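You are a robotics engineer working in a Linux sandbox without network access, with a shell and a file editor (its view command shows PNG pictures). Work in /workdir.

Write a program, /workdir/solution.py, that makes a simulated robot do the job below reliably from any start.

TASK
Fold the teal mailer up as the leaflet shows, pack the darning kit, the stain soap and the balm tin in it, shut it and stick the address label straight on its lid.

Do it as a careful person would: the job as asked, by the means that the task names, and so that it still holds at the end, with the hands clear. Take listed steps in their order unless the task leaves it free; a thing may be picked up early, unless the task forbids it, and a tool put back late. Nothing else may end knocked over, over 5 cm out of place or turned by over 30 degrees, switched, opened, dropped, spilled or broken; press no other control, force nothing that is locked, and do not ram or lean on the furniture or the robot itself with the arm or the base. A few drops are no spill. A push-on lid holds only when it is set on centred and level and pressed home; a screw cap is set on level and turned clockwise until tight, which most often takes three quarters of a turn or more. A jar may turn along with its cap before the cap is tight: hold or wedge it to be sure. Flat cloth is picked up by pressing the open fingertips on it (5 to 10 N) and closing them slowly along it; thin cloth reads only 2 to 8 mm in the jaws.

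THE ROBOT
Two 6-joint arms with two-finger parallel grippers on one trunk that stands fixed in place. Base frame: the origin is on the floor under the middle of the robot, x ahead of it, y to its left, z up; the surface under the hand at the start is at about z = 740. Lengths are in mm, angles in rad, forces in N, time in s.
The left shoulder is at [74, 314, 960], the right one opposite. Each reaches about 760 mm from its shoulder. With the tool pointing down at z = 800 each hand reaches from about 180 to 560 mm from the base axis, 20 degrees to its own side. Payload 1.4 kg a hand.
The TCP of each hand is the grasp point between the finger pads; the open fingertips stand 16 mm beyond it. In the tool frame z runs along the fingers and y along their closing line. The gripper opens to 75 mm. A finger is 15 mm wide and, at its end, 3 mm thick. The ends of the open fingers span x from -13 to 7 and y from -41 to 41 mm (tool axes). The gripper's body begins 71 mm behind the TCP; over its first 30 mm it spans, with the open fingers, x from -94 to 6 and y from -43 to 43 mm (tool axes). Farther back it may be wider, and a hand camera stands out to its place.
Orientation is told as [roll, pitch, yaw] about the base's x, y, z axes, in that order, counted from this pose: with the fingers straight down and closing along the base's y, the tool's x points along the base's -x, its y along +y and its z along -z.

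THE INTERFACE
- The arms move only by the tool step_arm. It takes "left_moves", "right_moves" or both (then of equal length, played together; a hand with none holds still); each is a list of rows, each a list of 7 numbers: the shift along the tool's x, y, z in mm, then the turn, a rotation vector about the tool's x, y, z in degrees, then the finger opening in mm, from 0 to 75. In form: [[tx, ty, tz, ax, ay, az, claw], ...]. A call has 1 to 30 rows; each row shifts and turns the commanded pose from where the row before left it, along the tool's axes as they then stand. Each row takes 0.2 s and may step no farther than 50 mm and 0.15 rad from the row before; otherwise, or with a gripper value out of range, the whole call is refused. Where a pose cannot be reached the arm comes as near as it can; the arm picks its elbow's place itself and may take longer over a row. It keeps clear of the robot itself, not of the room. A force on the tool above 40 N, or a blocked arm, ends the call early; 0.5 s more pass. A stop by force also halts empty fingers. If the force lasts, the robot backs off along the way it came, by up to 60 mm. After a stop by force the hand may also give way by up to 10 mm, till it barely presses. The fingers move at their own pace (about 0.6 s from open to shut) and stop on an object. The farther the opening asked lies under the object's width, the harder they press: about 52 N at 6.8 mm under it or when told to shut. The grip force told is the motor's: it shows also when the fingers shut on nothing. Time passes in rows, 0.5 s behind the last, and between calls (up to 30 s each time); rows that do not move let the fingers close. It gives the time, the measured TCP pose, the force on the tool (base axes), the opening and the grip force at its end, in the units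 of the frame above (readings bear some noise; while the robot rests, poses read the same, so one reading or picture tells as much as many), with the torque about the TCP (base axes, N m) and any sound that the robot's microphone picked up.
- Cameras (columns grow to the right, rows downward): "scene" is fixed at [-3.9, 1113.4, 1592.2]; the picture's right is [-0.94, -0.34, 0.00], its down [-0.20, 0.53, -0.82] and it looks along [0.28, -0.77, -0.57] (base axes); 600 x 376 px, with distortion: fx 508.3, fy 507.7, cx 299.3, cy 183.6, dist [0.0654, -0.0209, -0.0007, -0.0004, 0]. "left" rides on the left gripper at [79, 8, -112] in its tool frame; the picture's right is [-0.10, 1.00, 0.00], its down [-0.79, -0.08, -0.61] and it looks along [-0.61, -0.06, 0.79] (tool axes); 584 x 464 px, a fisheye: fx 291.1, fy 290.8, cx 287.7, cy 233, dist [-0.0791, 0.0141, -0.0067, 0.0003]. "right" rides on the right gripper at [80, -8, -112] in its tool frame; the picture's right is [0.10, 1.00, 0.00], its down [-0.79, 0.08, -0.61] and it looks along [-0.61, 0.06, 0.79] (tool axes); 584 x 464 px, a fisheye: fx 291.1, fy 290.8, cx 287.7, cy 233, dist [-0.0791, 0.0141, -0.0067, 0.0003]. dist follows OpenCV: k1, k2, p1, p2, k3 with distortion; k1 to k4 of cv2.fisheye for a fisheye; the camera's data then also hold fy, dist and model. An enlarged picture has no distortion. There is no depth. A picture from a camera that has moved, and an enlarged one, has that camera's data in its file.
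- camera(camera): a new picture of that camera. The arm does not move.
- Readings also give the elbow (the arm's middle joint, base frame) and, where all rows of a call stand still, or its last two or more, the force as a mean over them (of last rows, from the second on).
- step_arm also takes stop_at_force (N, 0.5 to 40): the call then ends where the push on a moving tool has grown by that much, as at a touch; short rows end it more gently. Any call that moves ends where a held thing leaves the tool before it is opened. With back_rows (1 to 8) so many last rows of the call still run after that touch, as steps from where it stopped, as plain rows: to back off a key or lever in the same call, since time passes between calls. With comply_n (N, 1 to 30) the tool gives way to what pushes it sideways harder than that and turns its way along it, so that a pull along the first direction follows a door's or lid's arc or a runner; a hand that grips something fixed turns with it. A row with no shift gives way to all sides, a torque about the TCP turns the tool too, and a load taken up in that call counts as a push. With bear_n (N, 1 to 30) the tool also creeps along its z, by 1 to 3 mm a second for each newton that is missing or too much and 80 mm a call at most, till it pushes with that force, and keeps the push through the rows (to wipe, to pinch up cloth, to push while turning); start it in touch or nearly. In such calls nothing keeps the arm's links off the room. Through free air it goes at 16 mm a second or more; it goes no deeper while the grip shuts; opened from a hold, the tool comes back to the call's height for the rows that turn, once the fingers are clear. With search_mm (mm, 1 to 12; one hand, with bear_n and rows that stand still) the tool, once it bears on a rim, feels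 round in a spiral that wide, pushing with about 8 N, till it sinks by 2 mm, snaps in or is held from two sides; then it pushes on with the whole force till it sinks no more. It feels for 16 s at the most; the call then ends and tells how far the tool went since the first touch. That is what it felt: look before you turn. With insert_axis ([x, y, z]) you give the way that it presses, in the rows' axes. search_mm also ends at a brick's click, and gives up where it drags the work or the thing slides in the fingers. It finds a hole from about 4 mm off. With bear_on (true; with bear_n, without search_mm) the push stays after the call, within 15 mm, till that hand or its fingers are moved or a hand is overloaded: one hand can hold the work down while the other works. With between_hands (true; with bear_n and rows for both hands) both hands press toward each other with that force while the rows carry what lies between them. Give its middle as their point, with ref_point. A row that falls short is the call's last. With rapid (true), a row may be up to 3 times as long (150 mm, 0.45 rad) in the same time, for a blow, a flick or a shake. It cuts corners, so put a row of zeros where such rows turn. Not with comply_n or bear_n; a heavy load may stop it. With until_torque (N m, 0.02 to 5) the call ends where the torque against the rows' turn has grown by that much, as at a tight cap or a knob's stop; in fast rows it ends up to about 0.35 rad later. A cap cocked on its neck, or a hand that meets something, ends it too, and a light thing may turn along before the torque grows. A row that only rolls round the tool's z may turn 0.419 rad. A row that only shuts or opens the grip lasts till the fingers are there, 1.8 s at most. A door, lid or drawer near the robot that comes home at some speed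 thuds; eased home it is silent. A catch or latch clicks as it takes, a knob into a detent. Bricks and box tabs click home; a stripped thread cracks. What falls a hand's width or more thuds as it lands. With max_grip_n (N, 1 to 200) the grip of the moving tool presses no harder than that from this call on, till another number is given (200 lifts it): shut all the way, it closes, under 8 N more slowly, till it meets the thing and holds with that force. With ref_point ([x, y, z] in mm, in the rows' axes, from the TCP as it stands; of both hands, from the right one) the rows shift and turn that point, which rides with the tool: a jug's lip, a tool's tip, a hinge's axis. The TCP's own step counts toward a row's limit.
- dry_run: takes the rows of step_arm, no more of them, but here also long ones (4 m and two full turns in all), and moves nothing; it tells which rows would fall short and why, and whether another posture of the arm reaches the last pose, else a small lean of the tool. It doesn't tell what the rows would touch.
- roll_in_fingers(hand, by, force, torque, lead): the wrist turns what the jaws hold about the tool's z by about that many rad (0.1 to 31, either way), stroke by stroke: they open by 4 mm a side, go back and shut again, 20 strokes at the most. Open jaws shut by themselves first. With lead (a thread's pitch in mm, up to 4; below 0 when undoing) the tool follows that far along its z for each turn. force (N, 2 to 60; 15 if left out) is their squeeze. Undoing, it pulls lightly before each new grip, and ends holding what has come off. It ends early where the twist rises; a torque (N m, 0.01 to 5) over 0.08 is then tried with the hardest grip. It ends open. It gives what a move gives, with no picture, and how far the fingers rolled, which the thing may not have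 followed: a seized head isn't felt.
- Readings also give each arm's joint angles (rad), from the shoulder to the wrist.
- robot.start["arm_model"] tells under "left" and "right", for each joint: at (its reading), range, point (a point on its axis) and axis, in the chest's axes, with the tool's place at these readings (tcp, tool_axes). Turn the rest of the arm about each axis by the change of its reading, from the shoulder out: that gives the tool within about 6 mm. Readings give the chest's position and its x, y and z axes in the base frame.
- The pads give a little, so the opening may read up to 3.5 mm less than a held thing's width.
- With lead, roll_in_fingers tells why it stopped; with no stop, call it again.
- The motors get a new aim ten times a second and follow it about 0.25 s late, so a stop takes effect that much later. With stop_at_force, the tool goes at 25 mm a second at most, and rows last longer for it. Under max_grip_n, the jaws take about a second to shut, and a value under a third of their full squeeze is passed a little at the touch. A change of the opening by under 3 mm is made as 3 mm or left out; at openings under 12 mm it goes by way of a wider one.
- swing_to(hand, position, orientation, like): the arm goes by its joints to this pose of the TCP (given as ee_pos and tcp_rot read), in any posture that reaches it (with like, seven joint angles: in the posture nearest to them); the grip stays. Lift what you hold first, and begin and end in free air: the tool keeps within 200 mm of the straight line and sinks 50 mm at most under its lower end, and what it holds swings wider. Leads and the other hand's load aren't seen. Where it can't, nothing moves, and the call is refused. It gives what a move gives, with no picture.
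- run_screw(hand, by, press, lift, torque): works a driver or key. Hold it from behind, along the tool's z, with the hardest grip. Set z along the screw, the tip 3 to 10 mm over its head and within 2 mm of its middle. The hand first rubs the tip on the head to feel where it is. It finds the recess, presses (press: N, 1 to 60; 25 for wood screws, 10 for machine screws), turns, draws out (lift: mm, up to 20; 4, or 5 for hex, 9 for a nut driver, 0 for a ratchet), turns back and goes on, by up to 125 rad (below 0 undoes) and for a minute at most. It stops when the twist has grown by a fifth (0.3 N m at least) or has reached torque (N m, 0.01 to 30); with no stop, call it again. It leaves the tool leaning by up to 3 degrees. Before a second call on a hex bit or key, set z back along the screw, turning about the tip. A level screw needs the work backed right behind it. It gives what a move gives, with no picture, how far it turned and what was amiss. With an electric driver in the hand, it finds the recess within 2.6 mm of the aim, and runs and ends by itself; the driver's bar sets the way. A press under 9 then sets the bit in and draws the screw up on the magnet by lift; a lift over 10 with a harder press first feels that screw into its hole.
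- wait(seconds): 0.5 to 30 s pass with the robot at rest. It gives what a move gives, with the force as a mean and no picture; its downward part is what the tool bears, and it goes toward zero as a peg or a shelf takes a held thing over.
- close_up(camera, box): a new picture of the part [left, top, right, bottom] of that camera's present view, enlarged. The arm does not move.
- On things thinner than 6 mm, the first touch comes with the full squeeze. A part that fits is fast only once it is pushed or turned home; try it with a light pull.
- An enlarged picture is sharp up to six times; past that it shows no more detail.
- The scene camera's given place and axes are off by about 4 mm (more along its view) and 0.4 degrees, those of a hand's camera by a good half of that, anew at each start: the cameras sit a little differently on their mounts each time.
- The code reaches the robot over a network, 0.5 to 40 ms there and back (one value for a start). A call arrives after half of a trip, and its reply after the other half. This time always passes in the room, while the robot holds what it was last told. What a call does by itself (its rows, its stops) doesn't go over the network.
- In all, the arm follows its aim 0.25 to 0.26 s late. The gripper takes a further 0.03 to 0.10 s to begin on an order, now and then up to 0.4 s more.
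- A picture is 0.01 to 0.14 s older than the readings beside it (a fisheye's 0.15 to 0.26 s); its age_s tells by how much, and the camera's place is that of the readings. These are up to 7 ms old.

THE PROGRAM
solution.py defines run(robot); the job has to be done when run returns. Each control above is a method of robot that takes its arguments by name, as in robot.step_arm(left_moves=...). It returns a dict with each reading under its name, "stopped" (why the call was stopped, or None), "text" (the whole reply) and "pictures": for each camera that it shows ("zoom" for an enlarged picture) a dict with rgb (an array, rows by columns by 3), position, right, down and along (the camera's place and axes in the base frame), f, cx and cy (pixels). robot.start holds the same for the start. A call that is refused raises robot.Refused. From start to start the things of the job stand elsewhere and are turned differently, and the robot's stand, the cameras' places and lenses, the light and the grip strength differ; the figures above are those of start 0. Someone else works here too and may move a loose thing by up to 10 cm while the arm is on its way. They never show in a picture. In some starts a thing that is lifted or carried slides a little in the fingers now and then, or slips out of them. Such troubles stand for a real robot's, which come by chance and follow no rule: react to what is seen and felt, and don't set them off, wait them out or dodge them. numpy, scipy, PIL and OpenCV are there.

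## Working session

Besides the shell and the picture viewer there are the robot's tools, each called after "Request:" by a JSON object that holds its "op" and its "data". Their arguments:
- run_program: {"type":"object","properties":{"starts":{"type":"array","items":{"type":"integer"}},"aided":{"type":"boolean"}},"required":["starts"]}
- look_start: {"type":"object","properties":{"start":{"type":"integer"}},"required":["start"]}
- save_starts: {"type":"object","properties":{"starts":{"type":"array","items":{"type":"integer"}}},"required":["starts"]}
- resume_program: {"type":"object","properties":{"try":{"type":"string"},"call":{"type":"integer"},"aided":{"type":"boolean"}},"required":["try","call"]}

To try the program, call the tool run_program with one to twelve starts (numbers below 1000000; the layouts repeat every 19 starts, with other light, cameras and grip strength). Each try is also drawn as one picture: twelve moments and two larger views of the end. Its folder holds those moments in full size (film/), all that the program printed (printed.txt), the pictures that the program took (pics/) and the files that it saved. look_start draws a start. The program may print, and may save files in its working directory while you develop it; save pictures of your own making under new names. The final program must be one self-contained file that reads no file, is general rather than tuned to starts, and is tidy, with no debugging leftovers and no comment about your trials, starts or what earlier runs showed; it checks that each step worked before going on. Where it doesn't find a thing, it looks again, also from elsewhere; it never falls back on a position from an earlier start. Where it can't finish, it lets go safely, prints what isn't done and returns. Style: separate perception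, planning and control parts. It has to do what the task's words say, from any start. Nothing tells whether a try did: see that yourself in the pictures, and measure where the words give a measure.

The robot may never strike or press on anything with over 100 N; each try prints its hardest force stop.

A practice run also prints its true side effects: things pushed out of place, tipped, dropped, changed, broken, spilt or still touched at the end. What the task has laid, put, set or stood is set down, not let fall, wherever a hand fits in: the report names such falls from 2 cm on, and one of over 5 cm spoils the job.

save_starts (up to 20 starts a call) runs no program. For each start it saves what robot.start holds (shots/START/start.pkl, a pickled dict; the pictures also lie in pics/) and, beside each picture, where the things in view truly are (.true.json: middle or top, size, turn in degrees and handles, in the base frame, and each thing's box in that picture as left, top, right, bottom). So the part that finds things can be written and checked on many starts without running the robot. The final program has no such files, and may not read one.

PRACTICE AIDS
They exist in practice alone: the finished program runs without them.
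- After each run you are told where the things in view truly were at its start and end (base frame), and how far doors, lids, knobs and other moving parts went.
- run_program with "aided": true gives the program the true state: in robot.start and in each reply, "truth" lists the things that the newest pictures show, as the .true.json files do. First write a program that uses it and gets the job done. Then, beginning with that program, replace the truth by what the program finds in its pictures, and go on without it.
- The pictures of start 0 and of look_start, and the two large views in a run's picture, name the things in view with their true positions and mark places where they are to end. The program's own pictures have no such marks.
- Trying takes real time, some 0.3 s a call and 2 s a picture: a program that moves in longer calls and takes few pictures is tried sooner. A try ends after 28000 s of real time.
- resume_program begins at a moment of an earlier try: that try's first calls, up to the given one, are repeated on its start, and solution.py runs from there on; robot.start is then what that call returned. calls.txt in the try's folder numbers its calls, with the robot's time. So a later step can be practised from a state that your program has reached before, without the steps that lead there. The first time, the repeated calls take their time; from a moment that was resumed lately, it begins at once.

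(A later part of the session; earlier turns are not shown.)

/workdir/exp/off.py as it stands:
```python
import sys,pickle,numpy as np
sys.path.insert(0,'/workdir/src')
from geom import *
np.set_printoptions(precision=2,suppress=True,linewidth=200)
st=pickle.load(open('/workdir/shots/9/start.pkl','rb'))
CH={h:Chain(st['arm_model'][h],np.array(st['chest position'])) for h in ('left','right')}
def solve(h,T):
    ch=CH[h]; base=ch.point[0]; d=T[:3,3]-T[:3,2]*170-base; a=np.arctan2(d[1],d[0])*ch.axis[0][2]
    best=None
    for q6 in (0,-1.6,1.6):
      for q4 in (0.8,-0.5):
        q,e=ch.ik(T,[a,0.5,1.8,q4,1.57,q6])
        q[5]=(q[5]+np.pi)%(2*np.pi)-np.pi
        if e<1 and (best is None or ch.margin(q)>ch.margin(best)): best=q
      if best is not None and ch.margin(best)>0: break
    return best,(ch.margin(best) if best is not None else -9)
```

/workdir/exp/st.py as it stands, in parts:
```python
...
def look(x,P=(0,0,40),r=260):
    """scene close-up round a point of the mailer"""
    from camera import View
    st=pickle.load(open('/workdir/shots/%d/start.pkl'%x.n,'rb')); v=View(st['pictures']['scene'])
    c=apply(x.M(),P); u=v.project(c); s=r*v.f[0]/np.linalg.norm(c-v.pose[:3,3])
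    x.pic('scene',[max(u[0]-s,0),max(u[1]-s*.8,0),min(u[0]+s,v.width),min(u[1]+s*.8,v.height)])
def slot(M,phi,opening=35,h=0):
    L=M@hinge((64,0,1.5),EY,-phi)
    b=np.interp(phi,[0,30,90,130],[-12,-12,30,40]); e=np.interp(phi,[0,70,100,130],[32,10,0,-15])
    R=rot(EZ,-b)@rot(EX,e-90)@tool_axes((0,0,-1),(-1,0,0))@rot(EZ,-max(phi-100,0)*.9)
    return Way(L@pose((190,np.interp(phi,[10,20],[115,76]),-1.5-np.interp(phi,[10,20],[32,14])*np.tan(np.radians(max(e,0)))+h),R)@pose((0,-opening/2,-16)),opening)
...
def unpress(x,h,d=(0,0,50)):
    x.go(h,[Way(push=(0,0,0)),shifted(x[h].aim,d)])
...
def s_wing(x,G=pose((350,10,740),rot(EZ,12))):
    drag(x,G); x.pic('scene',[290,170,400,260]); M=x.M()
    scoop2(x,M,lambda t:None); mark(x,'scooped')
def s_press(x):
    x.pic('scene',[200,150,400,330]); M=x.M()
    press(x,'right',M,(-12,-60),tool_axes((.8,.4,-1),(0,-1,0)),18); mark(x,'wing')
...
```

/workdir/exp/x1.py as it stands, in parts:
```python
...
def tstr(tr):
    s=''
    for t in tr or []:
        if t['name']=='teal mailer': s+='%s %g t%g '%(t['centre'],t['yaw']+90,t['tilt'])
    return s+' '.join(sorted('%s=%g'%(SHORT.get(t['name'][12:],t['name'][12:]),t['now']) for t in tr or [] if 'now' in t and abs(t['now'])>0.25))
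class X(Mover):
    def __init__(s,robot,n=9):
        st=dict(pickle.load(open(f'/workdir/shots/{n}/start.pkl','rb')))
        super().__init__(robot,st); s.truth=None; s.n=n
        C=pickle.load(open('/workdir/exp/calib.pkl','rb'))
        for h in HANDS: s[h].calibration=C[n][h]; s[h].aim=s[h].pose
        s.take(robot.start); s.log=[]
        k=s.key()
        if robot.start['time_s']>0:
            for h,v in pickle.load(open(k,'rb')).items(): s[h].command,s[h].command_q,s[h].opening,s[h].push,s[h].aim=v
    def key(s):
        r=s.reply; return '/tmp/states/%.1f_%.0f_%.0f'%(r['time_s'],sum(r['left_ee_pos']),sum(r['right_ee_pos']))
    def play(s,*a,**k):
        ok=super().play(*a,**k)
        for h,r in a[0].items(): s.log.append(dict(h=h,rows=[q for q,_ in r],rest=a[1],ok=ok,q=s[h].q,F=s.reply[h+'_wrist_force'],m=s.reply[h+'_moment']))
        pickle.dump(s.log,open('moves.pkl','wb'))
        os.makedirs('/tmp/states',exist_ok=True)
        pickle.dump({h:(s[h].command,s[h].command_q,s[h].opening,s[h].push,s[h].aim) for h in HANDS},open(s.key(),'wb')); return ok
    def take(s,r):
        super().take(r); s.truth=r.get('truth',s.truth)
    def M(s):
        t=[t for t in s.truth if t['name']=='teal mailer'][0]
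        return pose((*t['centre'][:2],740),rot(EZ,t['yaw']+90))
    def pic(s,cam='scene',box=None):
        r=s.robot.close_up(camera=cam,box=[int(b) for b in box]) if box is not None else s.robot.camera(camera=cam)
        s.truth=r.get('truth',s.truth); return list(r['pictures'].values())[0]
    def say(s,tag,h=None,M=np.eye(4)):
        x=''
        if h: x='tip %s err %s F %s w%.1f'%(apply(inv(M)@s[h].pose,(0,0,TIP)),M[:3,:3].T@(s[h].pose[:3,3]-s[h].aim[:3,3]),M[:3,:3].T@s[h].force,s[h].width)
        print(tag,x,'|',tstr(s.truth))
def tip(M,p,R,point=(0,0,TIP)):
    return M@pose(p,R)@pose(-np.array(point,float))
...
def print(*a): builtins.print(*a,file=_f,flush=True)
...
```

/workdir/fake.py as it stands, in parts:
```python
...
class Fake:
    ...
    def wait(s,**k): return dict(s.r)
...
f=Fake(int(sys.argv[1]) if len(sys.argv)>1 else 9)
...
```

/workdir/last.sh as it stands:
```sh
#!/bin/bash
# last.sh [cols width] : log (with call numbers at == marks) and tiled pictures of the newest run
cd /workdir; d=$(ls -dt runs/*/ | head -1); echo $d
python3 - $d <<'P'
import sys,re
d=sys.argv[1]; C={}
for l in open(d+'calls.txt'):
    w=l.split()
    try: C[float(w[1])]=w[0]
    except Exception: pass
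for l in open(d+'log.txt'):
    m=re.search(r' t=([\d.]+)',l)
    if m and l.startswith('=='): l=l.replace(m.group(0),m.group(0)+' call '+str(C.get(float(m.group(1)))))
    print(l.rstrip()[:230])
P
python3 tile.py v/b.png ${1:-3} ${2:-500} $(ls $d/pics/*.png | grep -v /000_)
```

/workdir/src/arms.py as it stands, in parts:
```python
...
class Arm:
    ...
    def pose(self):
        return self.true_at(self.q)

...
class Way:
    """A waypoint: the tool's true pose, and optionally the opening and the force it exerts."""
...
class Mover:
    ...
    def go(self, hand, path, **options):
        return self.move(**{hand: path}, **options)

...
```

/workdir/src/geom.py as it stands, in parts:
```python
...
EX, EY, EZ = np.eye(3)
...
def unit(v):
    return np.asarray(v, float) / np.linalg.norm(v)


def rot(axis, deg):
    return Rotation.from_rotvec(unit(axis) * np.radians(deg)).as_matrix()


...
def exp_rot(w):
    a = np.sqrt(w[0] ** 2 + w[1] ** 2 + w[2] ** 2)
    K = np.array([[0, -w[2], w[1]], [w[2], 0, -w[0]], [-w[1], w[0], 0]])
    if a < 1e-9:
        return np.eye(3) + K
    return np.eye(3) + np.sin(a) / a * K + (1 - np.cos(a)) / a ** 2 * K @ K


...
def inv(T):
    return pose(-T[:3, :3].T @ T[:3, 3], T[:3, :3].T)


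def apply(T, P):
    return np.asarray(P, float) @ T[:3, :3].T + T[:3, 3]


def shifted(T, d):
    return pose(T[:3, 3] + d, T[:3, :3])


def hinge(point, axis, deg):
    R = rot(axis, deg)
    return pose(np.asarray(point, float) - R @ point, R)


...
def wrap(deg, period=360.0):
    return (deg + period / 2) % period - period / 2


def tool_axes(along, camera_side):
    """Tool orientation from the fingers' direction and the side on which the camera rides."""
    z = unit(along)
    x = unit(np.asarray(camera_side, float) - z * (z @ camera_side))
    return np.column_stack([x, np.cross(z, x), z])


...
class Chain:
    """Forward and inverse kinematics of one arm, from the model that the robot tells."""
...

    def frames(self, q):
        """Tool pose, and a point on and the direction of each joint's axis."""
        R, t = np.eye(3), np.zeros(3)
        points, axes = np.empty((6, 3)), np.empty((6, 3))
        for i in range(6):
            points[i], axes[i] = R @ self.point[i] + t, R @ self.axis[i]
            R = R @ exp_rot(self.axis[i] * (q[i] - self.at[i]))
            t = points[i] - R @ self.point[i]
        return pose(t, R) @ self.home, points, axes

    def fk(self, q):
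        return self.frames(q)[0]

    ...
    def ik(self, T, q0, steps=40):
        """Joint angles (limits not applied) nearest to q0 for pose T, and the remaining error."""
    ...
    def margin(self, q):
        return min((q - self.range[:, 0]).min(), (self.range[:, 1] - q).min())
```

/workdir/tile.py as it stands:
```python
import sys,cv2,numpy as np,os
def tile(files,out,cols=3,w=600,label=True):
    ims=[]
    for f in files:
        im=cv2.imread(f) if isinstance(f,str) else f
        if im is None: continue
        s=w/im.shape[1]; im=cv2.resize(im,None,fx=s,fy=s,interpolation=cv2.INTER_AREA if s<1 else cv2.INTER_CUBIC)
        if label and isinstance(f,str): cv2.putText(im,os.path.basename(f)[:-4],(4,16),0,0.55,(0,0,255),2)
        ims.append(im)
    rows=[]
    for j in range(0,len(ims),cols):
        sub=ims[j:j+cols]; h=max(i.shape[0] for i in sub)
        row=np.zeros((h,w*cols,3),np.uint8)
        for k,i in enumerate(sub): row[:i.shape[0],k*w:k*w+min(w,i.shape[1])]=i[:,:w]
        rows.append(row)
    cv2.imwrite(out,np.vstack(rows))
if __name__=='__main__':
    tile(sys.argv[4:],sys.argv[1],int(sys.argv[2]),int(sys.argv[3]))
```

View /workdir/v/b.png

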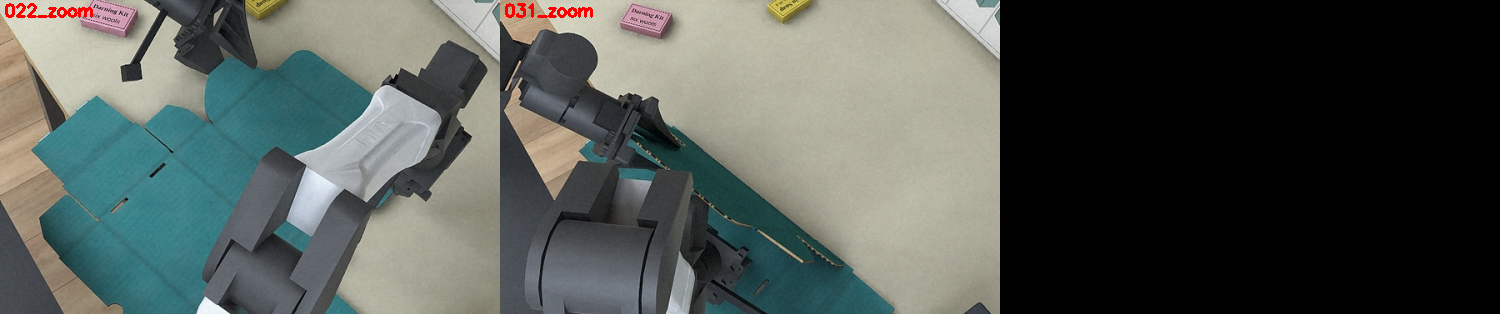

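```bash
cd /workdir && ls runs/015_start9 runs/014_start9; cut -c1-200 runs/015_start9/log.txt; echo; cut -c1-200 runs/014_start9/log.txt | tail -12
```

```text
runs/014_start9:
calls.txt
film
film.png
log.txt
pics
printed.txt
solution.py

runs/015_start9:
calls.txt
film
film.png
log.txt
pics
printed.txt
solution.py
under tip [ -1.5 223.2   8.8] err [-1.6  1.2 -3.2] F [-0.5  0.9  0.3] w0.0 | [390.0, -2.0, 741.0] 0 t0 li=0.5 lo=14.4
70 tip [ -0.  146.2  88.3] err [-0.3  5.1 -4.2] F [-1.   0.  -0.2] w0.0 | [390.0, -2.0, 741.0] 0 t0 li=5 lo=60.9 lt=6
  rel tip [  0.1 221.5  41.4] err [-0.2 -0.3  2.4] F [-1.9 -1.  -0.2] w0.0 | [390.0, -2.0, 741.0] 0 t0 li=1.3 lo=26.9 lt=1.3
     3s  | [390.0, -2.0, 741.0] 0 t0 li=1.3 lo=26.9 lt=1.3
70 tip [ -0.9 144.6  88. ] err [-1.1  4.6 -4.5] F [ 1.5  1.9 -1.3] w0.0 | [390.0, -1.0, 741.0] 0 t0 li=2.8 lo=62.6 lt=3.2
held  | [390.0, -1.0, 741.0] 0 t0 li=2.8 lo=62.9 lt=3.2
  rel tip [  0.  222.   41.5] err [-0.2  0.1  2.5] F [-2.2 -1.4  0.4] w0.0 | [390.0, -1.0, 741.0] 0 t0 li=1.3 lo=33.5 lt=1.3
     3s  | [390.0, -1.0, 741.0] 0 t0 li=1.3 lo=33.5 lt=1.3
70 tip [ -0.4 145.4  90. ] err [-0.5  4.3 -2.6] F [ 2.1  1.9 -1.2] w0.0 | [390.0, -1.0, 741.0] 0 t0 li=1.9 lo=63.2 lt=2.3
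  rel tip [  0.7 220.2  41.8] err [ 0.4 -1.6  2.8] F [-1.5 -0.9  0.7] w0.0 | [390.0, -1.0, 741.0] 0 t0 li=1.3 lo=33.6 lt=1.3
     3s  | [390.0, -1.0, 741.0] 0 t0 li=1.3 lo=33.6 lt=1.3
70 tip [ -1.4 145.6  89.6] err [-1.6  4.5 -2.9] F [ 2.2  1.4 -1.6] w0.0 | [390.0, -1.0, 741.0] 0 t0 li=1.8 lo=63 lt=2.3
  rel tip [ -0.9 220.6  40.5] err [-1.2 -1.2  1.5] F [-2.1 -1.2  0.6] w0.0 | [390.0, -1.0, 741.0] 0 t0 li=1.3 lo=33.6 lt=1.3
     3s  | [390.0, -1.0, 741.0] 0 t0 li=1.3 lo=33.6 lt=1.3
100 tip [-1.9 94.7 98.3] err [-1.1  5.1 -0.9] F [ 1.6  1.  -0.2] w0.0 | [391.0, -1.0, 741.0] 0 t0 li=1.9 lo=93.4 lt=2.6
  rel tip [ -1.3 213.   60.9] err [-1.5 -0.3  1.8] F [-1.9 -1.3  0.1] w0.0 | [391.0, -1.0, 741.0] 0 t0 li=1.4 lo=44.2 lt=1.3
     3s  | [391.0, -1.0, 741.0] 0 t0 li=1.4 lo=44.2 lt=1.3
100 tip [-0.  93.5 99.7] err [-0.2  4.   0.5] F [ 0.8  1.5 -0.5] w0.0 | [391.0, -1.0, 741.0] 0 t0 li=1.4 lo=94.2 lt=2.1
held  | [391.0, -1.0, 741.0] 0 t0 li=1.4 lo=94.4 lt=2.1
  rel tip [ -1.1 212.4  61.1] err [-1.3 -0.9  2.1] F [-1.2 -0.9 -0.1] w0.0 | [391.0, -1.0, 741.0] 0 t0 li=1.4 lo=52.7 lt=1.4
     3s  | [391.0, -1.0, 741.0] 0 t0 li=1.4 lo=52.7 lt=1.4
130 tip [-1.  43.6 83.3] err [-1.1  1.8  4.1] F [0.  1.7 0.5] w0.0 | [391.0, -1.0, 741.0] 0 t0 li=1.4 lo=124.8 lt=2.1
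  rel tip [ -0.8 201.3  78.3] err [-0.9 -0.1  1. ] F [ 0.1 -0.7 -0.7] w0.0 | [391.0, -1.0, 741.0] 0 t0 li=1.4 lo=62.1 lt=1.4
     3s  | [391.0, -1.0, 741.0] 0 t0 li=1.4 lo=62.1 lt=1.4

  rel tip [  0.2 205.8  51.9] err [-0.1 -0.6  1.4] F [-2.7 -1.6  0.7] w0.0 | [390.0, -1.0, 741.0] 0 t0 li=0.3 lo=13.3
70 tip [ -0.6 145.1  89.1] err [-0.7  0.9 -2.2] F [ 2.3  0.6 -0.6] w0.0 | [390.0, -1.0, 741.0] 0 t0 li=0.3 lo=13.3
  rel tip [  0.1 206.4  52.8] err [-0.1  0.   2.3] F [-1.9 -0.8  0.8] w0.0 | [390.0, -1.0, 741.0] 0 t0 li=0.3 lo=13.3
70 tip [ -1.1 146.4  89.7] err [-1.1  2.2 -1.5] F [0.6 0.6 0.4] w0.0 | [390.0, -1.0, 741.0] 0 t0 li=0.3 lo=13.3
  rel tip [  0.3 205.8  52.8] err [ 0.2 -0.6  2.3] F [-1.5 -1.1  0.6] w0.0 | [390.0, -1.0, 741.0] 0 t0 li=0.3 lo=13.3
100 tip [ 0.1 95.5 99.9] err [0.  2.6 0.2] F [2.7 1.1 0. ] w0.0 | [390.0, -1.0, 741.0] 0 t0 li=0.3 lo=13.3
  rel tip [ -0.4 194.1  73. ] err [-0.6  0.4  2.1] F [-1.8 -1.1  0.2] w0.0 | [390.0, -1.0, 741.0] 0 t0 li=0.3 lo=13.3
100 tip [ -0.2  91.8 100. ] err [-0.2  2.3  0.7] F [ 1.9  0.3 -0.9] w0.0 | [390.0, -1.0, 741.0] 0 t0 li=0.3 lo=13.3
held  | [391.0, -1.0, 741.0] 0 t0 li=0.3 lo=13.3
  rel tip [ -0.3 194.   72.1] err [-0.4  0.4  1.2] F [-1.7 -1.1  0.2] w0.0 | [391.0, -1.0, 741.0] 0 t0 li=0.3 lo=13.3
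130 tip [ 1.  43.8 83.2] err [0.9 2.1 4. ] F [-1.8 -0.2 -0.5] w0.0 | [391.0, -1.0, 741.0] 0 t0 lo=13.3
  rel tip [ -2.1 180.6  83.4] err [-2.1  0.5 -2.1] F [-0.6 -0.7 -1.4] w0.0 | [391.0, -1.0, 741.0] 0 t0 li=0.3 lo=13.3
```

```bash
cd /workdir
cat >> exp/st.py <<'E'
def lidgrip(M,phi,opening=0,out=0,b=40):
    L=M@hinge((64,0,1.5),EY,-phi)
    R=rot(EZ,-b)@rot(EX,-90)@tool_axes((0,0,-1),(-1,0,0))
    return Way(L@pose((190,76,0),R)@pose((0,0,-16-out)),opening)
def s_back2(x):
    x.pic('scene',[200,150,400,330]); M=x.M()
    x.go('left',[lidgrip(M,100,35),lidgrip(M,108,20),lidgrip(M,114,0)],rest=3); x.say('grip','left',M)
    unpress(x,'right',(-20,-60,25)); x.go('right',shifted(x['right'].aim,(0,-130,40))); x.say('alone','left',M)
    G=pose((400,-10,740),rot(EZ,5))
    x.go('left',[lidgrip(G,120),lidgrip(G,135)],speed=60,turn=20,rest=2); x.say('moved','left',G); look(x,(0,0,60)); M=x.M()
    RV=tool_axes((0,0.1,-1),(0,-1,0))
    def top(phi,r=58,off=0): return tip(M,apply(hinge((64,0,1.5),EY,-phi),(64+r,-30,-off)),RV)
    x.go('right',[tip(M,(50,-200,150),RV),tip(M,(50,-30,150),RV),top(130,off=20),top(138)],rest=1); x.say('on','right',M)
    x.go('left',[lidgrip(M,135,30),lidgrip(M,135,30,out=110)],rest=1); x.say('off','right',M)
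    for a,hold in ((150,0),(165,0),(178,0),(178,10),(178,30)):
        x.go('right',[top(p) for p in (110,125,138,150,165,178) if p<=a][(3 if a==150 else 0):]+[Way(push=(0,0,-7))],speed=60,rest=2)
        if hold: x.take(x.robot.wait(seconds=hold))
        x.say('down','right',M)
        if hold==10: look(x,(0,0,60))
        x.go('right',[Way(push=(0,0,0))]+[top(p,off=4) for p in (165,150,135,120,105,90,75) if p<a]+[top(60,off=8)],speed=60,rest=2); print(a,hold,'->',tstr(x.truth))
    look(x,(0,0,60))
E
cat > solution.py <<'E'
import sys; sys.path.insert(0,'/workdir/exp')
from st import *
def run(robot):
    x=X(robot)
    if FAKE: s_wing(x); s_press(x); x.go('left',[slot(x.M(),p) for p in (10,20,35,50,65,80,95)])
    s_back2(x)
E
sed -i 's/^    x.go(.left.,\[lidgrip(G,120)/    x.goal=G; x.go("left",[lidgrip(G,120)/' exp/st.py; python3 fake.py; sed -n 17,24p runs/025_start9/calls.txt
```

```text
FAIL Trouble('the right hand cannot reach [493. -34. 805.] [ 0.6  1.6 -0.1  1.7  1.5 -1.1]') [('solution.py', 6), ('st.py', 63)]
17 22.9 s close_up
18 26.2 s step_arm
19 28.8 s step_arm
20 31.3 s step_arm
21 33.4 s step_arm
22 35.5 s step_arm
23 37.6 s step_arm
24 37.7 s close_up
```

```bash
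cd /workdir && sed -i 's/G=pose((400,-10,740),rot(EZ,5))/G=pose((375,-10,740),rot(EZ,5))/; s/RV=tool_axes((0,0.1,-1),(0,-1,0))/RV=tool_axes((0,0.6,-1),(0,-1,0))/; s/+\[top(60,off=8)\]/+[top(70,off=35)]/' exp/st.py; python3 fake.py
```

```text
ok 40 calls 89 s
```

Request:
{"op": "resume_program", "data": {"try": "025_start9", "call": 22, "aided": true}}

```text
start 9: the program crashed; ended at 36 s after 0 calls; force stops 0; side effects: care parcel is still touched; care parcel lid is still touched; care parcel left dust is still touched; picture: runs/026_start9/film.png
truly, at the start (base frame, mm): teal mailer middle [436.0, 37.0, 741.0], turned -104.0 degrees; darning kit middle [434.0, 381.0, 748.0], turned -53.0 degrees; teal mailer inside top [440.0, 36.0, 743.0], turned -104.0 degrees; stain soap middle [655.0, 276.0, 748.0], turned -172.0 degrees; balm tin middle [629.0, 367.0, 748.0], turned 85.0 degrees; address label middle [432.0, -355.0, 815.0], turned -90.0 degrees; teal mailer left front ear middle [373.0, 185.0, 741.0], turned to -0.0 degrees (shut 90.0, open 0.0); label feeder middle [470.0, -354.0, 777.0], turned -90.0 degrees; teal mailer left wall top middle [478.0, 207.0, 741.0], turned to 0.0 degrees (shut 90.0, open 0.0); teal mailer left inner wall middle [486.0, 243.0, 741.0], turned to 0.0 degrees (shut 90.0, open 0.0); teal mailer left outer wall middle [469.0, 171.0, 741.0], turned to 0.0 degrees (shut 90.0, open 0.0); teal mailer front wall middle [341.0, 60.0, 741.0], turned to 0.0 degrees (shut 90.0, open 0.0); teal mailer right inner wall middle [385.0, -168.0, 741.0], turned to 0.0 degrees (shut 90.0, open 0.0); teal mailer left back ear middle [560.0, 139.0, 741.0], turned to 0.0 degrees (shut 90.0, open 0.0); teal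 mailer right wall top middle [394.0, -133.0, 741.0], turned to 0.0 degrees (shut 90.0, open 0.0); teal mailer right front ear middle [311.0, -65.0, 741.0], turned to -0.0 degrees (shut 90.0, open 0.0)
truly, at the end (base frame, mm): teal mailer middle [351.0, -2.0, 741.0], turned -80.0 degrees; darning kit middle [434.0, 381.0, 748.0], turned -53.0 degrees; teal mailer inside top [355.0, -2.0, 743.0], turned -80.0 degrees; stain soap middle [655.0, 276.0, 748.0], turned -172.0 degrees; balm tin middle [629.0, 367.0, 748.0], turned 85.0 degrees; address label middle [432.0, -355.0, 815.0], turned -90.0 degrees; teal mailer left lid wing middle [383.0, 122.0, 872.0], turned to 9.1 degrees (shut 90.0, open 0.0); teal mailer right outer wall middle [374.0, -138.0, 742.0], turned to 0.5 degrees (shut 90.0, open 0.0); teal mailer right front ear middle [278.0, -146.0, 742.0], turned to 1.3 degrees (shut 90.0, open 0.0); teal mailer front wall middle [254.0, -19.0, 741.0], turned to -0.0 degrees (shut 90.0, open 0.0); teal mailer lid middle [408.0, 8.0, 872.0], turned to 7.7 degrees (shut 90.0, open 0.0); teal mailer left back ear middle [392.0, 136.0, 774.0], turned to 0.1 degrees (shut 90.0, open 0.0); teal mailer right back ear middle [436.0, -118.0, 774.0], turned to 1.3 degrees (shut 90.0, open 0.0); teal mailer back wall middle [414.0, 9.0, 776.0], turned to 88.9 degrees (shut 90.0, open 0.0); teal mailer right wall top middle [381.0, -175.0, 742.0], turned to 0.8 degrees (shut 90.0, open 0.0); teal mailer tuck flap middle [397.0, 6.0, 964.0], turned to 0.0 degrees (shut 90.0, open 0.0)
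truly, parts that move: teal mailer left front ear turns from 90 (shut) to 0 (open) degrees: -0 at the start, -0 to -0 on the way, -0 at the end; teal mailer left wall top turns from 90 (shut) to 0 (open) degrees: 0 at the start, 0 to 0 on the way, 0 at the end; teal mailer left inner wall turns from 90 (shut) to 0 (open) degrees: 0 at the start, 0 to 0 on the way, 0 at the end; teal mailer left outer wall turns from 90 (shut) to 0 (open) degrees: 0 at the start, -0.1 to 0 on the way, 0 at the end; teal mailer front wall turns from 90 (shut) to 0 (open) degrees: 0 at the start, 0 to 0 on the way, -0 at the end; teal mailer right inner wall turns from 90 (shut) to 0 (open) degrees: 0 at the start, 0 to 0.6 on the way, 0.6 at the end; teal mailer left back ear turns from 90 (shut) to 0 (open) degrees: 0 at the start, 0 to 0.1 on the way, 0.1 at the end; teal mailer right wall top turns from 90 (shut) to 0 (open) degrees: 0 at the start, 0 to 0.8 on the way, 0.8 at the end
Traceback (most recent call last):
  File "solution.py", line 4, in run
    x=X(robot)
  File "/workdir/exp/x1.py", line 20, in __init__
    for h,v in pickle.load(open(k,'rb')).items(): s[h].command,s[h].command_q,s[h].opening,s[h].push,s[h].aim=v
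                           ~~~~^^^^^^^^
FileNotFoundError: [Errno 2] No such file or directory: '/tmp/states/35.5_1344_1013'
```

```bash
cd /workdir && ./last.sh 4 400
```

```text
runs/026_start9/ls: cannot access 'runs/026_start9//pics/*.png': No such file or directory
Traceback (most recent call last):
  File "/workdir/tile.py", line 18, in <module>
    tile(sys.argv[4:],sys.argv[1],int(sys.argv[2]),int(sys.argv[3]))
    ~~~~^^^^^^^^^^^^^^^^^^^^^^^^^^^^^^^^^^^^^^^^^^^^^^^^^^^^^^^^^^^^
  File "/workdir/tile.py", line 16, in tile
    cv2.imwrite(out,np.vstack(rows))
                    ~~~~~~~~~^^^^^^
ValueError: need at least one array to concatenate
```

View /workdir/v/b.png

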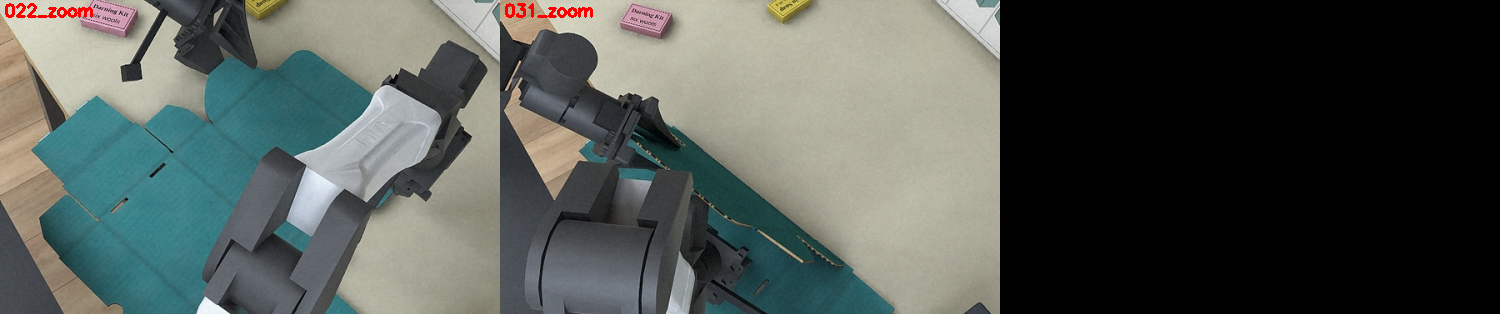

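```bash
cd /workdir && ls -t /tmp/states | grep '^35\.' ; python3 - <<'E'
s=open('/workdir/exp/x1.py').read()
s=s.replace("""        if robot.start['time_s']>0:
""","""        if robot.start['time_s']>0:
            want=np.array(os.path.basename(k).split('_'),float)
            near=[f for f in os.listdir('/tmp/states') if (np.abs(np.array(f.split('_'),float)-want)<=(.25,1,1)).all()]
            k=max(('/tmp/states/'+f for f in near),key=os.path.getmtime)
""").replace("        os.makedirs('/tmp/states',exist_ok=True)\n","        if FAKE: return ok\n        os.makedirs('/tmp/states',exist_ok=True)\n")
open('/workdir/exp/x1.py','w').write(s)
E
sed -i 's#^python3 tile.py#rm -f v/b.png; python3 tile.py#' last.sh; python3 fake.py
```

```text
35.5_1344_1012
35.4_1376_1070
35.1_1443_1232
35.5_1455_1258
35.5_1358_1116
35.6_1422_1115
35.7_1435_944
35.4_1485_1107
35.4_1367_1036
35.4_1392_1084
35.4_1405_1085
35.9_1421_1036
35.9_1464_1083
35.0_1403_1036
35.8_1392_1072
ok 40 calls 89 s
```

Request:
{"op": "resume_program", "data": {"try": "025_start9", "call": 22, "aided": true}}

```text
start 9: the program ran to its end; ended at 134 s after 22 calls; force stops 0; side effects: care parcel left dust is still touched; picture: runs/027_start9/film.png
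truly, at the start (base frame, mm): teal mailer middle [436.0, 37.0, 741.0], turned -104.0 degrees; darning kit middle [434.0, 381.0, 748.0], turned -53.0 degrees; teal mailer inside top [440.0, 36.0, 743.0], turned -104.0 degrees; stain soap middle [655.0, 276.0, 748.0], turned -172.0 degrees; balm tin middle [629.0, 367.0, 748.0], turned 85.0 degrees; address label middle [432.0, -355.0, 815.0], turned -90.0 degrees; teal mailer left front ear middle [373.0, 185.0, 741.0], turned to -0.0 degrees (shut 90.0, open 0.0); label feeder middle [470.0, -354.0, 777.0], turned -90.0 degrees; teal mailer left wall top middle [478.0, 207.0, 741.0], turned to 0.0 degrees (shut 90.0, open 0.0); teal mailer left inner wall middle [486.0, 243.0, 741.0], turned to 0.0 degrees (shut 90.0, open 0.0); teal mailer left outer wall middle [469.0, 171.0, 741.0], turned to 0.0 degrees (shut 90.0, open 0.0); teal mailer front wall middle [341.0, 60.0, 741.0], turned to 0.0 degrees (shut 90.0, open 0.0); teal mailer right inner wall middle [385.0, -168.0, 741.0], turned to 0.0 degrees (shut 90.0, open 0.0); teal mailer left back ear middle [560.0, 139.0, 741.0], turned to 0.0 degrees (shut 90.0, open 0.0); teal mailer right wall top middle [394.0, -133.0, 741.0], turned to 0.0 degrees (shut 90.0, open 0.0); teal mailer right front ear middle [311.0, -65.0, 741.0], turned to -0.0 degrees (shut 90.0, open 0.0)
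truly, at the end (base frame, mm): teal mailer middle [250.0, 86.0, 696.0], turned -108.0 degrees; darning kit middle [434.0, 381.0, 748.0], turned -53.0 degrees; stain soap middle [655.0, 276.0, 748.0], turned -172.0 degrees; balm tin middle [629.0, 367.0, 748.0], turned 85.0 degrees; address label middle [432.0, -355.0, 815.0], turned -90.0 degrees; teal mailer left lid wing middle [276.0, 153.0, 884.0], turned to 12.6 degrees (shut 90.0, open 0.0); teal mailer left back ear middle [320.0, 175.0, 798.0], turned to 0.1 degrees (shut 90.0, open 0.0); teal mailer lid middle [247.0, 43.0, 855.0], turned to 2.4 degrees (shut 90.0, open 0.0); teal mailer tuck flap middle [212.0, 31.0, 940.0], turned to 0.1 degrees (shut 90.0, open 0.0); teal mailer back wall middle [282.0, 56.0, 767.0], turned to 67.5 degrees (shut 90.0, open 0.0); teal mailer left outer wall middle [290.0, 213.0, 731.0], turned to 0.0 degrees (shut 90.0, open 0.0); teal mailer left wall top middle [301.0, 247.0, 741.0], turned to 0.1 degrees (shut 90.0, open 0.0); teal mailer left inner wall middle [311.0, 281.0, 750.0], turned to -0.0 degrees (shut 90.0, open 0.0); teal mailer right lid wing middle [213.0, -65.0, 826.0], turned to 0.1 degrees (shut 90.0, open 0.0); teal mailer left front ear middle [220.0, 242.0, 670.0], turned to -0.0 degrees (shut 90.0, open 0.0); teal mailer right back ear middle [245.0, -62.0, 733.0], turned to 0.3 degrees (shut 90.0, open 0.0)
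truly, parts that move: teal mailer left front ear turns from 90 (shut) to 0 (open) degrees: -0 at the start, -0 to -0 on the way, -0 at the end; teal mailer left wall top turns from 90 (shut) to 0 (open) degrees: 0 at the start, 0 to 0.1 on the way, 0.1 at the end; teal mailer left inner wall turns from 90 (shut) to 0 (open) degrees: 0 at the start, 0 to 0 on the way, -0 at the end; teal mailer left outer wall turns from 90 (shut) to 0 (open) degrees: 0 at the start, 0 to 0.4 on the way, 0 at the end; teal mailer front wall turns from 90 (shut) to 0 (open) degrees: 0 at the start, 0 to 0 on the way, -0 at the end; teal mailer right inner wall turns from 90 (shut) to 0 (open) degrees: 0 at the start, 0 to 0.6 on the way, 0.6 at the end; teal mailer left back ear turns from 90 (shut) to 0 (open) degrees: 0 at the start, 0 to 0.1 on the way, 0.1 at the end; teal mailer right wall top turns from 90 (shut) to 0 (open) degrees: 0 at the start, 0 to 0.8 on the way, 0.8 at the end
```

```bash
cd /workdir && ./last.sh 4 400
```

```text
runs/027_start9/
grip tip [ 19.9  76.8 120.7] err [5.5 0.9 3.4] F [2.3 3.6 0.9] w2.3 | [351.0, -2.0, 742.0] 10 t0 B=105.6 L=8.5 lw=5.6 rbe=1.3 rfe=1.3 ro=0.5 rt=0.8 tuck flap=-2.1
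alone tip [ 18.6  75.8 120.6] err [ 4.3 -0.2  3.3] F [1.4 1.2 2. ] w2.3 | [350.0, -4.0, 742.0] 10 t0 B=105.9 L=8.4 lw=5.2 rfe=1.2 ri=0.6 ro=0.4 rt=0.8 tuck flap=-2.2
moved tip [-20.1  72.5  99.4] err [ 3.9 -3.3  7.4] F [0.5 0.3 2.7] w2.3 | [373.0, -16.0, 742.0] 4 t0 L=8.9 lo=0.4 lw=5.1 rfe=1.2 ri=0.6 rt=0.8 tuck flap=-1.3
on tip [ 30.5 -28.   46.8] err [8.2 1.8 5.2] F [2.8 1.2 0.2] w0.0 | [372.0, -15.0, 742.0] 4 t0 B=130.3 L=4.5 lw=5.1 rbe=0.3 tuck flap=-1.3
off tip [ 29.6 -28.2  46.1] err [7.3 1.6 4.5] F [ 1.8 -1.   0.9] w0.0 | [248.0, 88.0, 697.0] -19 t40 B=68.4 L=2.8 lw=13.9 rbe=0.3
down tip [  1.7 -43.4  14.2] err [-12.3 -12.6 -17.1] F [0.8 0.1 0.4] w0.0 | [250.0, 87.0, 697.0] -18 t41 B=67.7 L=2.6 lw=13.2 rbe=0.3
150 0 -> [250.0, 87.0, 697.0] -18 t41 B=67.7 L=2.5 lw=13.1
down tip [ -5.6 -43.1   1.6] err [-13.4 -12.4 -15.9] F [-0.5 -0.4  2.2] w0.0 | [250.0, 87.0, 697.0] -18 t41 B=67.7 L=2.5 lw=13 rbe=0.3
165 0 -> [250.0, 87.0, 697.0] -18 t41 B=67.6 L=2.5 lw=13
down tip [  2.1 -32.9   1.1] err [-3.8 -2.7 -3.8] F [ 1.  -0.2  7.2] w0.0 | [250.0, 87.0, 697.0] -18 t41 B=67.6 L=2.5 lw=12.9 rbe=0.3
178 0 -> [250.0, 87.0, 697.0] -18 t41 B=67.6 L=2.5 lw=12.9
down tip [  1.8 -33.5   1.3] err [-4.1 -3.3 -3.6] F [-0.9 -0.7  6.4] w0.0 | [250.0, 86.0, 696.0] -18 t41 B=67.6 L=2.4 lw=12.8 rbe=0.3
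178 10 -> [250.0, 86.0, 696.0] -18 t41 B=67.6 L=2.4 lw=12.8 rbe=0.3
down tip [  2.3 -32.7   1.2] err [-3.6 -2.4 -3.7] F [-0.7 -1.   6.5] w0.0 | [250.0, 86.0, 696.0] -18 t41 B=67.6 L=2.4 lw=12.7 rbe=0.3
178 30 -> [250.0, 86.0, 696.0] -18 t41 B=67.5 L=2.4 lw=12.6 rbe=0.3
```

View /workdir/v/b.png

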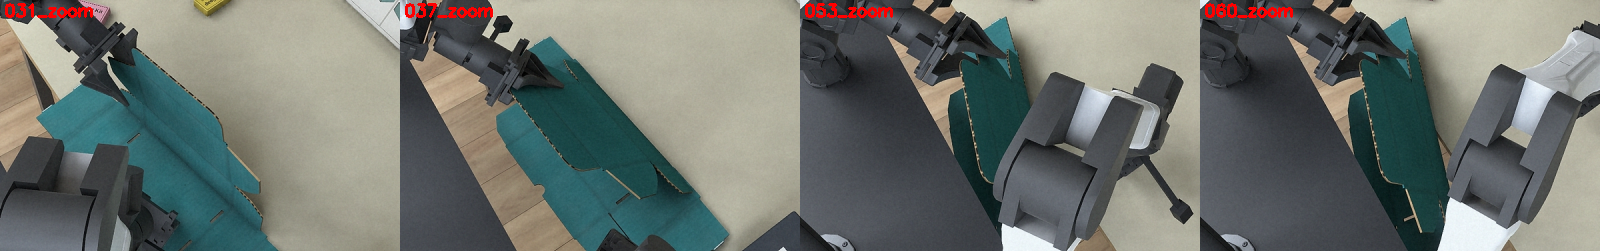

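```bash
cd /workdir
cat > t.py <<'E'
import sys; sys.path.insert(0,'exp')
from off import *
for b in (25,40):
  for r in (126,160):
    for hd in (-10,0,12):
      o=''
      for xc in (370,400,430):
        for yc in (-40,20):
          M=pose((xc,yc,740),rot(EZ,hd)); ms=[]; q=None
          for phi in (70,90,110,130,150,160,168):
            L=M@hinge((64,0,1.5),EY,-phi)
            R=rot(EZ,-b)@rot(EX,-90)@tool_axes((0,0,-1),(-1,0,0))
            T=L@pose((64+r,76,0),R)@pose((0,0,-16))
            if q is None: q=solve('left',T)[0]
            q,e=CH['left'].ik(T,q); ms.append(CH['left'].margin(q) if e<1 else -9)
          o+=' (%d,%d) %.2f/%.2f'%(xc,yc,min(ms[:5]),min(ms))
      print(b,r,hd,o)
E
python3 t.py
```

```text
Traceback (most recent call last):
  File "/workdir/t.py", line 15, in <module>
    q,e=CH['left'].ik(T,q); ms.append(CH['left'].margin(q) if e<1 else -9)
        ~~~~~~~~~~~~~^^^^^
  File "/workdir/src/geom.py", line 126, in ik
    now, J = self.jacobian(q)
             ~~~~~~~~~~~~~^^^
  File "/workdir/src/geom.py", line 118, in jacobian
    T, points, axes = self.frames(q)
                      ~~~~~~~~~~~^^^
  File "/workdir/src/geom.py", line 110, in frames
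    R = R @ exp_rot(self.axis[i] * (q[i] - self.at[i]))
                                    ~^^^
IndexError: too many indices for array: array is 0-dimensional, but 1 were indexed
```

```bash
cd /workdir && python3 - <<'E'
s=open('/workdir/src/geom.py').read()
s=s.replace("""    def frames(self, q):
""","""    def solve(self, T):
        \"\"\"Joint angles for pose T in closed form (limits not applied), or None where it is too far.\"\"\"
        P, A = self.point, self.axis
        z0, z = self.home[:3, 2], T[:3, 2]
        wrist0 = P[5] + z0 * (z0 @ (P[4] - P[5]))
        wrist = T[:3, 3] - z * (z0 @ (self.home[:3, 3] - wrist0))
        out0 = np.cross(A[1], EZ)
        out0 *= np.sign(out0 @ (wrist0 - P[0]))
        out = unit((wrist - P[0]) * (1, 1, 0))

        def planar(v, ahead=out0):
            return complex(v @ ahead, v[2])
        upper, fore, hand = planar(P[2] - P[1]), planar(P[3] - P[2]), planar(wrist0 - P[3])
        pitch = np.angle(planar(z, out) / planar(z0))
        span = planar(wrist - P[0], out) - planar(P[1] - P[0]) - hand * np.exp(1j * pitch)
        c = (abs(upper) ** 2 + abs(span) ** 2 - abs(fore) ** 2) / (2 * abs(upper) * abs(span))
        if abs(c) > 1:
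            return None
        elbow = abs(upper) * np.exp(1j * (np.angle(span) + np.arccos(c)))
        turns = np.diff([0, np.angle(elbow / upper), np.angle((span - elbow) / fore), pitch])
        side = np.cross(out0, EZ)
        change = np.zeros(6)
        change[0] = np.arctan2(np.cross(out0, out)[2], out0 @ out) * A[0][2]
        change[1:4] = turns * np.sign(A[1:4] @ side)
        rest = exp_rot(-side * pitch) @ exp_rot(-A[0] * change[0]) @ T[:3, :3]
        change[4] = np.arctan2(np.cross(z0, rest[:, 2]) @ A[4], z0 @ rest[:, 2])
        x0, x = self.home[:3, 0], exp_rot(-A[4] * change[4]) @ rest[:, 0]
        change[5] = np.arctan2(np.cross(x0, x) @ A[5], x0 @ x)
        middle = self.range.mean(1)
        return middle + wrap(self.at + change - middle, 2 * np.pi)

    def frames(self, q):
""")
open('/workdir/src/geom.py','w').write(s)
s=open('/workdir/exp/off.py').read()
s=s[:s.index('def solve')]+'''def solve(h,T):
    q=CH[h].solve(T)
    return q,(-9 if q is None else CH[h].margin(q))
'''
open('/workdir/exp/off.py','w').write(s)
E
cat > t2.py <<'E'
import sys,time; sys.path.insert(0,'exp')
from off import *
rng=np.random.default_rng(0)
for n in (9,3,16):
  st=pickle.load(open(f'/workdir/shots/{n}/start.pkl','rb'))
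  for h in ('left','right'):
    ch=Chain(st['arm_model'][h],np.array(st['chest position'])); e=[]; t=time.time()
    for i in range(300):
        q=rng.uniform([-1.5,-.3,.3,-1.4,.1,-2],[1.5,1.6,2.6,1.4,3,2]); T=ch.fk(q)
        if (T[:3,3]-T[:3,2]*187-ch.point[0])@np.array([np.cos(q[0]*ch.axis[0][2]),np.sin(q[0]*ch.axis[0][2]),0])<120: continue
        r=ch.solve(T); e.append(np.abs(r-q).max() if r is not None else 9)
    print(n,h,len(e),np.percentile(e,[50,90,100]),time.time()-t)
E
python3 t2.py; sed -i 's/if q is None: q=solve(.left.,T)\[0\]//; s/q,e=CH.*/ms.append(solve("left",T)[1])/' t.py; python3 t.py
```

```text
9 left 285 [0.18 0.58 9.  ] 0.06406474113464355
9 right 286 [0.19 0.45 9.  ] 0.06430649757385254
3 left 285 [0.18 0.48 9.  ] 0.06333398818969727
3 right 279 [0.17 0.5  9.  ] 0.06260156631469727
16 left 285 [0.19 0.52 9.  ] 0.06387114524841309
16 right 288 [0.19 0.4  9.  ] 0.06412863731384277
25 126 -10  (370,-40) -0.04/-0.60 (370,20) -0.05/-0.55 (400,-40) -9.00/-9.00 (400,20) -9.00/-9.00 (430,-40) -9.00/-9.00 (430,20) -9.00/-9.00
25 126 0  (370,-40) -0.37/-0.82 (370,20) -0.35/-0.91 (400,-40) -0.21/-0.67 (400,20) -0.17/-0.73 (430,-40) -0.07/-0.53 (430,20) -0.01/-0.57
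25 126 12  (370,-40) -0.61/-0.94 (370,20) -0.80/-1.16 (400,-40) -0.45/-0.82 (400,20) -0.58/-0.99 (430,-40) -0.31/-0.69 (430,20) -0.39/-0.83
25 160 -10  (370,-40) -0.13/-0.78 (370,20) -0.34/-0.72 (400,-40) -9.00/-9.00 (400,20) -9.00/-9.00 (430,-40) -9.00/-9.00 (430,20) -9.00/-9.00
25 160 0  (370,-40) -0.49/-0.99 (370,20) -0.51/-1.12 (400,-40) -0.30/-0.83 (400,20) -0.28/-0.92 (430,-40) -0.15/-0.68 (430,20) -9.00/-9.00
25 160 12  (370,-40) -0.67/-1.03 (370,20) -0.99/-1.31 (400,-40) -0.51/-0.92 (400,20) -0.72/-1.15 (430,-40) -0.36/-0.80 (430,20) -0.50/-0.99
40 126 -10  (370,-40) -9.00/-9.00 (370,20) -0.17/-0.84 (400,-40) -9.00/-9.00 (400,20) -9.00/-9.00 (430,-40) -9.00/-9.00 (430,20) -9.00/-9.00
40 126 0  (370,-40) -0.30/-0.89 (370,20) -0.44/-1.08 (400,-40) -0.15/-0.75 (400,20) -0.23/-0.90 (430,-40) -9.00/-9.00 (430,20) -9.00/-9.00
40 126 12  (370,-40) -0.34/-0.84 (370,20) -0.69/-1.16 (400,-40) -0.23/-0.75 (400,20) -0.48/-1.02 (430,-40) -0.12/-0.65 (430,20) -0.30/-0.87
40 160 -10  (370,-40) -9.00/-9.00 (370,20) -9.00/-9.00 (400,-40) -9.00/-9.00 (400,20) -9.00/-9.00 (430,-40) -9.00/-9.00 (430,20) -9.00/-9.00
40 160 0  (370,-40) -0.37/-1.03 (370,20) -0.61/-1.29 (400,-40) -0.21/-0.90 (400,20) -0.33/-1.11 (430,-40) -9.00/-9.00 (430,20) -9.00/-9.00
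40 160 12  (370,-40) -0.30/-0.87 (370,20) -0.78/-1.24 (400,-40) -0.22/-0.80 (400,20) -0.55/-1.13 (430,-40) -0.12/-0.72 (430,20) -0.35/-1.00
```

```bash
cd /workdir && python3 - <<'E'
s=open('/workdir/src/geom.py').read()
s=s.replace("wrist = T[:3, 3] - z * (z0 @ (self.home[:3, 3] - wrist0))","wrist = apply(T @ inv(self.home), wrist0)")
open('/workdir/src/geom.py','w').write(s)
E
python3 t2.py | head -2; python3 t.py; python3 -c "
import sys; sys.path.insert(0,'exp')
from off import *
ch=CH['left']; print(apply(inv(ch.home),ch.point))"
```

```text
9 left 285 [0. 0. 0.] 0.07002568244934082
9 right 286 [0. 0. 0.] 0.0679936408996582
25 126 -10  (370,-40) -0.18/-0.80 (370,20) -0.20/-0.82 (400,-40) -9.00/-9.00 (400,20) -9.00/-9.00 (430,-40) -9.00/-9.00 (430,20) -9.00/-9.00
25 126 0  (370,-40) -0.46/-0.95 (370,20) -0.56/-1.13 (400,-40) -0.29/-0.81 (400,20) -0.33/-0.94 (430,-40) -0.14/-0.67 (430,20) -9.00/-9.00
25 126 12  (370,-40) -0.56/-0.94 (370,20) -0.89/-1.24 (400,-40) -0.43/-0.84 (400,20) -0.66/-1.10 (430,-40) -0.30/-0.73 (430,20) -0.46/-0.94
25 160 -10  (370,-40) -9.00/-9.00 (370,20) -9.00/-9.00 (400,-40) -9.00/-9.00 (400,20) -9.00/-9.00 (430,-40) -9.00/-9.00 (430,20) -9.00/-9.00
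25 160 0  (370,-40) -0.55/-1.11 (370,20) -0.77/-1.35 (400,-40) -0.37/-0.97 (400,20) -0.46/-1.15 (430,-40) -9.00/-9.00 (430,20) -9.00/-9.00
25 160 12  (370,-40) -0.56/-0.98 (370,20) -1.04/-1.34 (400,-40) -0.44/-0.91 (400,20) -0.77/-1.22 (430,-40) -0.32/-0.81 (430,20) -0.54/-1.08
40 126 -10  (370,-40) -9.00/-9.00 (370,20) -9.00/-9.00 (400,-40) -9.00/-9.00 (400,20) -9.00/-9.00 (430,-40) -9.00/-9.00 (430,20) -9.00/-9.00
40 126 0  (370,-40) -0.24/-0.88 (370,20) -0.51/-1.18 (400,-40) -0.12/-0.77 (400,20) -0.29/-1.02 (430,-40) -9.00/-9.00 (430,20) -9.00/-9.00
40 126 12  (370,-40) -0.14/-0.70 (370,20) -0.50/-1.05 (400,-40) -0.08/-0.65 (400,20) -0.36/-0.96 (430,-40) -0.00/-0.57 (430,20) -0.22/-0.85
40 160 -10  (370,-40) -9.00/-9.00 (370,20) -9.00/-9.00 (400,-40) -9.00/-9.00 (400,20) -9.00/-9.00 (430,-40) -9.00/-9.00 (430,20) -9.00/-9.00
40 160 0  (370,-40) -0.24/-0.98 (370,20) -0.65/-1.35 (400,-40) -9.00/-9.00 (400,20) -9.00/-9.00 (430,-40) -9.00/-9.00 (430,20) -9.00/-9.00
40 160 12  (370,-40) -0.03/-0.67 (370,20) -0.43/-1.06 (400,-40) -0.00/-0.65 (400,20) -0.32/-1.01 (430,-40) 0.04/-0.60 (430,20) -0.20/-0.93
[[ 236.41   45.41   62.05]
 [ 217.42   42.17   20.82]
 [ 205.2    39.06 -242.93]
 [ -43.93   -0.33 -240.3 ]
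 [ -82.93   -6.16 -166.26]
 [ -43.93   -0.05 -130.98]]
```

```bash
cd /workdir
cat > t.py <<'E'
import sys; sys.path.insert(0,'exp')
from off import *
def grip(M,B,phi,r,b):
    L=M@hinge((64,0,1.5),EY,-B)@hinge((132.5,0,1.5),EY,B-phi)
    return L@pose((64+r,76,0),rot(EZ,-b)@rot(EX,-90)@tool_axes((0,0,-1),(-1,0,0)))@pose((0,0,-16))
for b in (35,50):
  for r in (126,150):
    for hd in (0,12):
      o=''
      for xc in (340,370,400):
        for yc in (-40,20):
          M=pose((xc,yc,740),rot(EZ,hd))
          f=lambda B,p:solve('left',grip(M,B,p,r,b))[1]
          o+=' (%d,%d) %.2f %.2f %.2f'%(xc,yc,f(110,110),f(178,120),f(178,135))
      print(b,r,hd,o.replace('-9.00','X'))
E
python3 t.py
```

```text
35 126 0  (340,-40) 0.60 0.24 -0.09 (340,20) 0.55 0.13 -0.27 (370,-40) 0.72 0.34 0.05 (370,20) 0.67 0.25 -0.03 (400,-40) 0.80 0.45 0.17 (400,20) 0.69 0.37 0.15
35 126 12  (340,-40) 0.45 0.19 -0.09 (340,20) 0.36 0.02 -0.48 (370,-40) 0.55 0.27 -0.01 (370,20) 0.47 0.13 -0.28 (400,-40) 0.67 0.36 0.08 (400,20) 0.59 0.23 -0.10
35 150 0  (340,-40) 0.61 0.21 -0.04 (340,20) 0.56 0.10 -0.27 (370,-40) 0.73 0.31 0.09 (370,20) 0.68 0.21 -0.00 (400,-40) 0.81 0.41 0.21 (400,20) 0.70 0.33 0.12
35 150 12  (340,-40) 0.47 0.17 0.02 (340,20) 0.38 -0.00 -0.40 (370,-40) 0.57 0.25 0.07 (370,20) 0.49 0.09 -0.21 (400,-40) 0.67 0.33 0.14 (400,20) 0.60 0.20 -0.05
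50 126 0  (340,-40) 0.74 0.35 0.20 (340,20) 0.64 0.20 0.01 (370,-40) 0.85 0.44 0.27 (370,20) 0.75 0.30 0.10 (400,-40) 0.97 0.54 0.35 (400,20) 0.88 0.41 0.19
50 126 12  (340,-40) 0.65 0.36 0.28 (340,20) 0.52 0.17 0.06 (370,-40) 0.75 0.43 0.33 (370,20) 0.63 0.25 0.12 (400,-40) 0.85 0.51 0.39 (400,20) 0.73 0.35 0.20
50 150 0  (340,-40) 0.76 0.34 0.16 (340,20) 0.67 0.18 -0.04 (370,-40) 0.87 0.42 0.22 (370,20) 0.77 0.28 0.04 (400,-40) 0.98 0.51 0.30 (400,20) 0.89 0.38 0.13
50 150 12  (340,-40) 0.68 0.37 0.28 (340,20) 0.56 0.17 0.05 (370,-40) 0.77 0.43 0.32 (370,20) 0.65 0.25 0.10 (400,-40) 0.87 0.50 0.37 (400,20) 0.76 0.34 0.16
```

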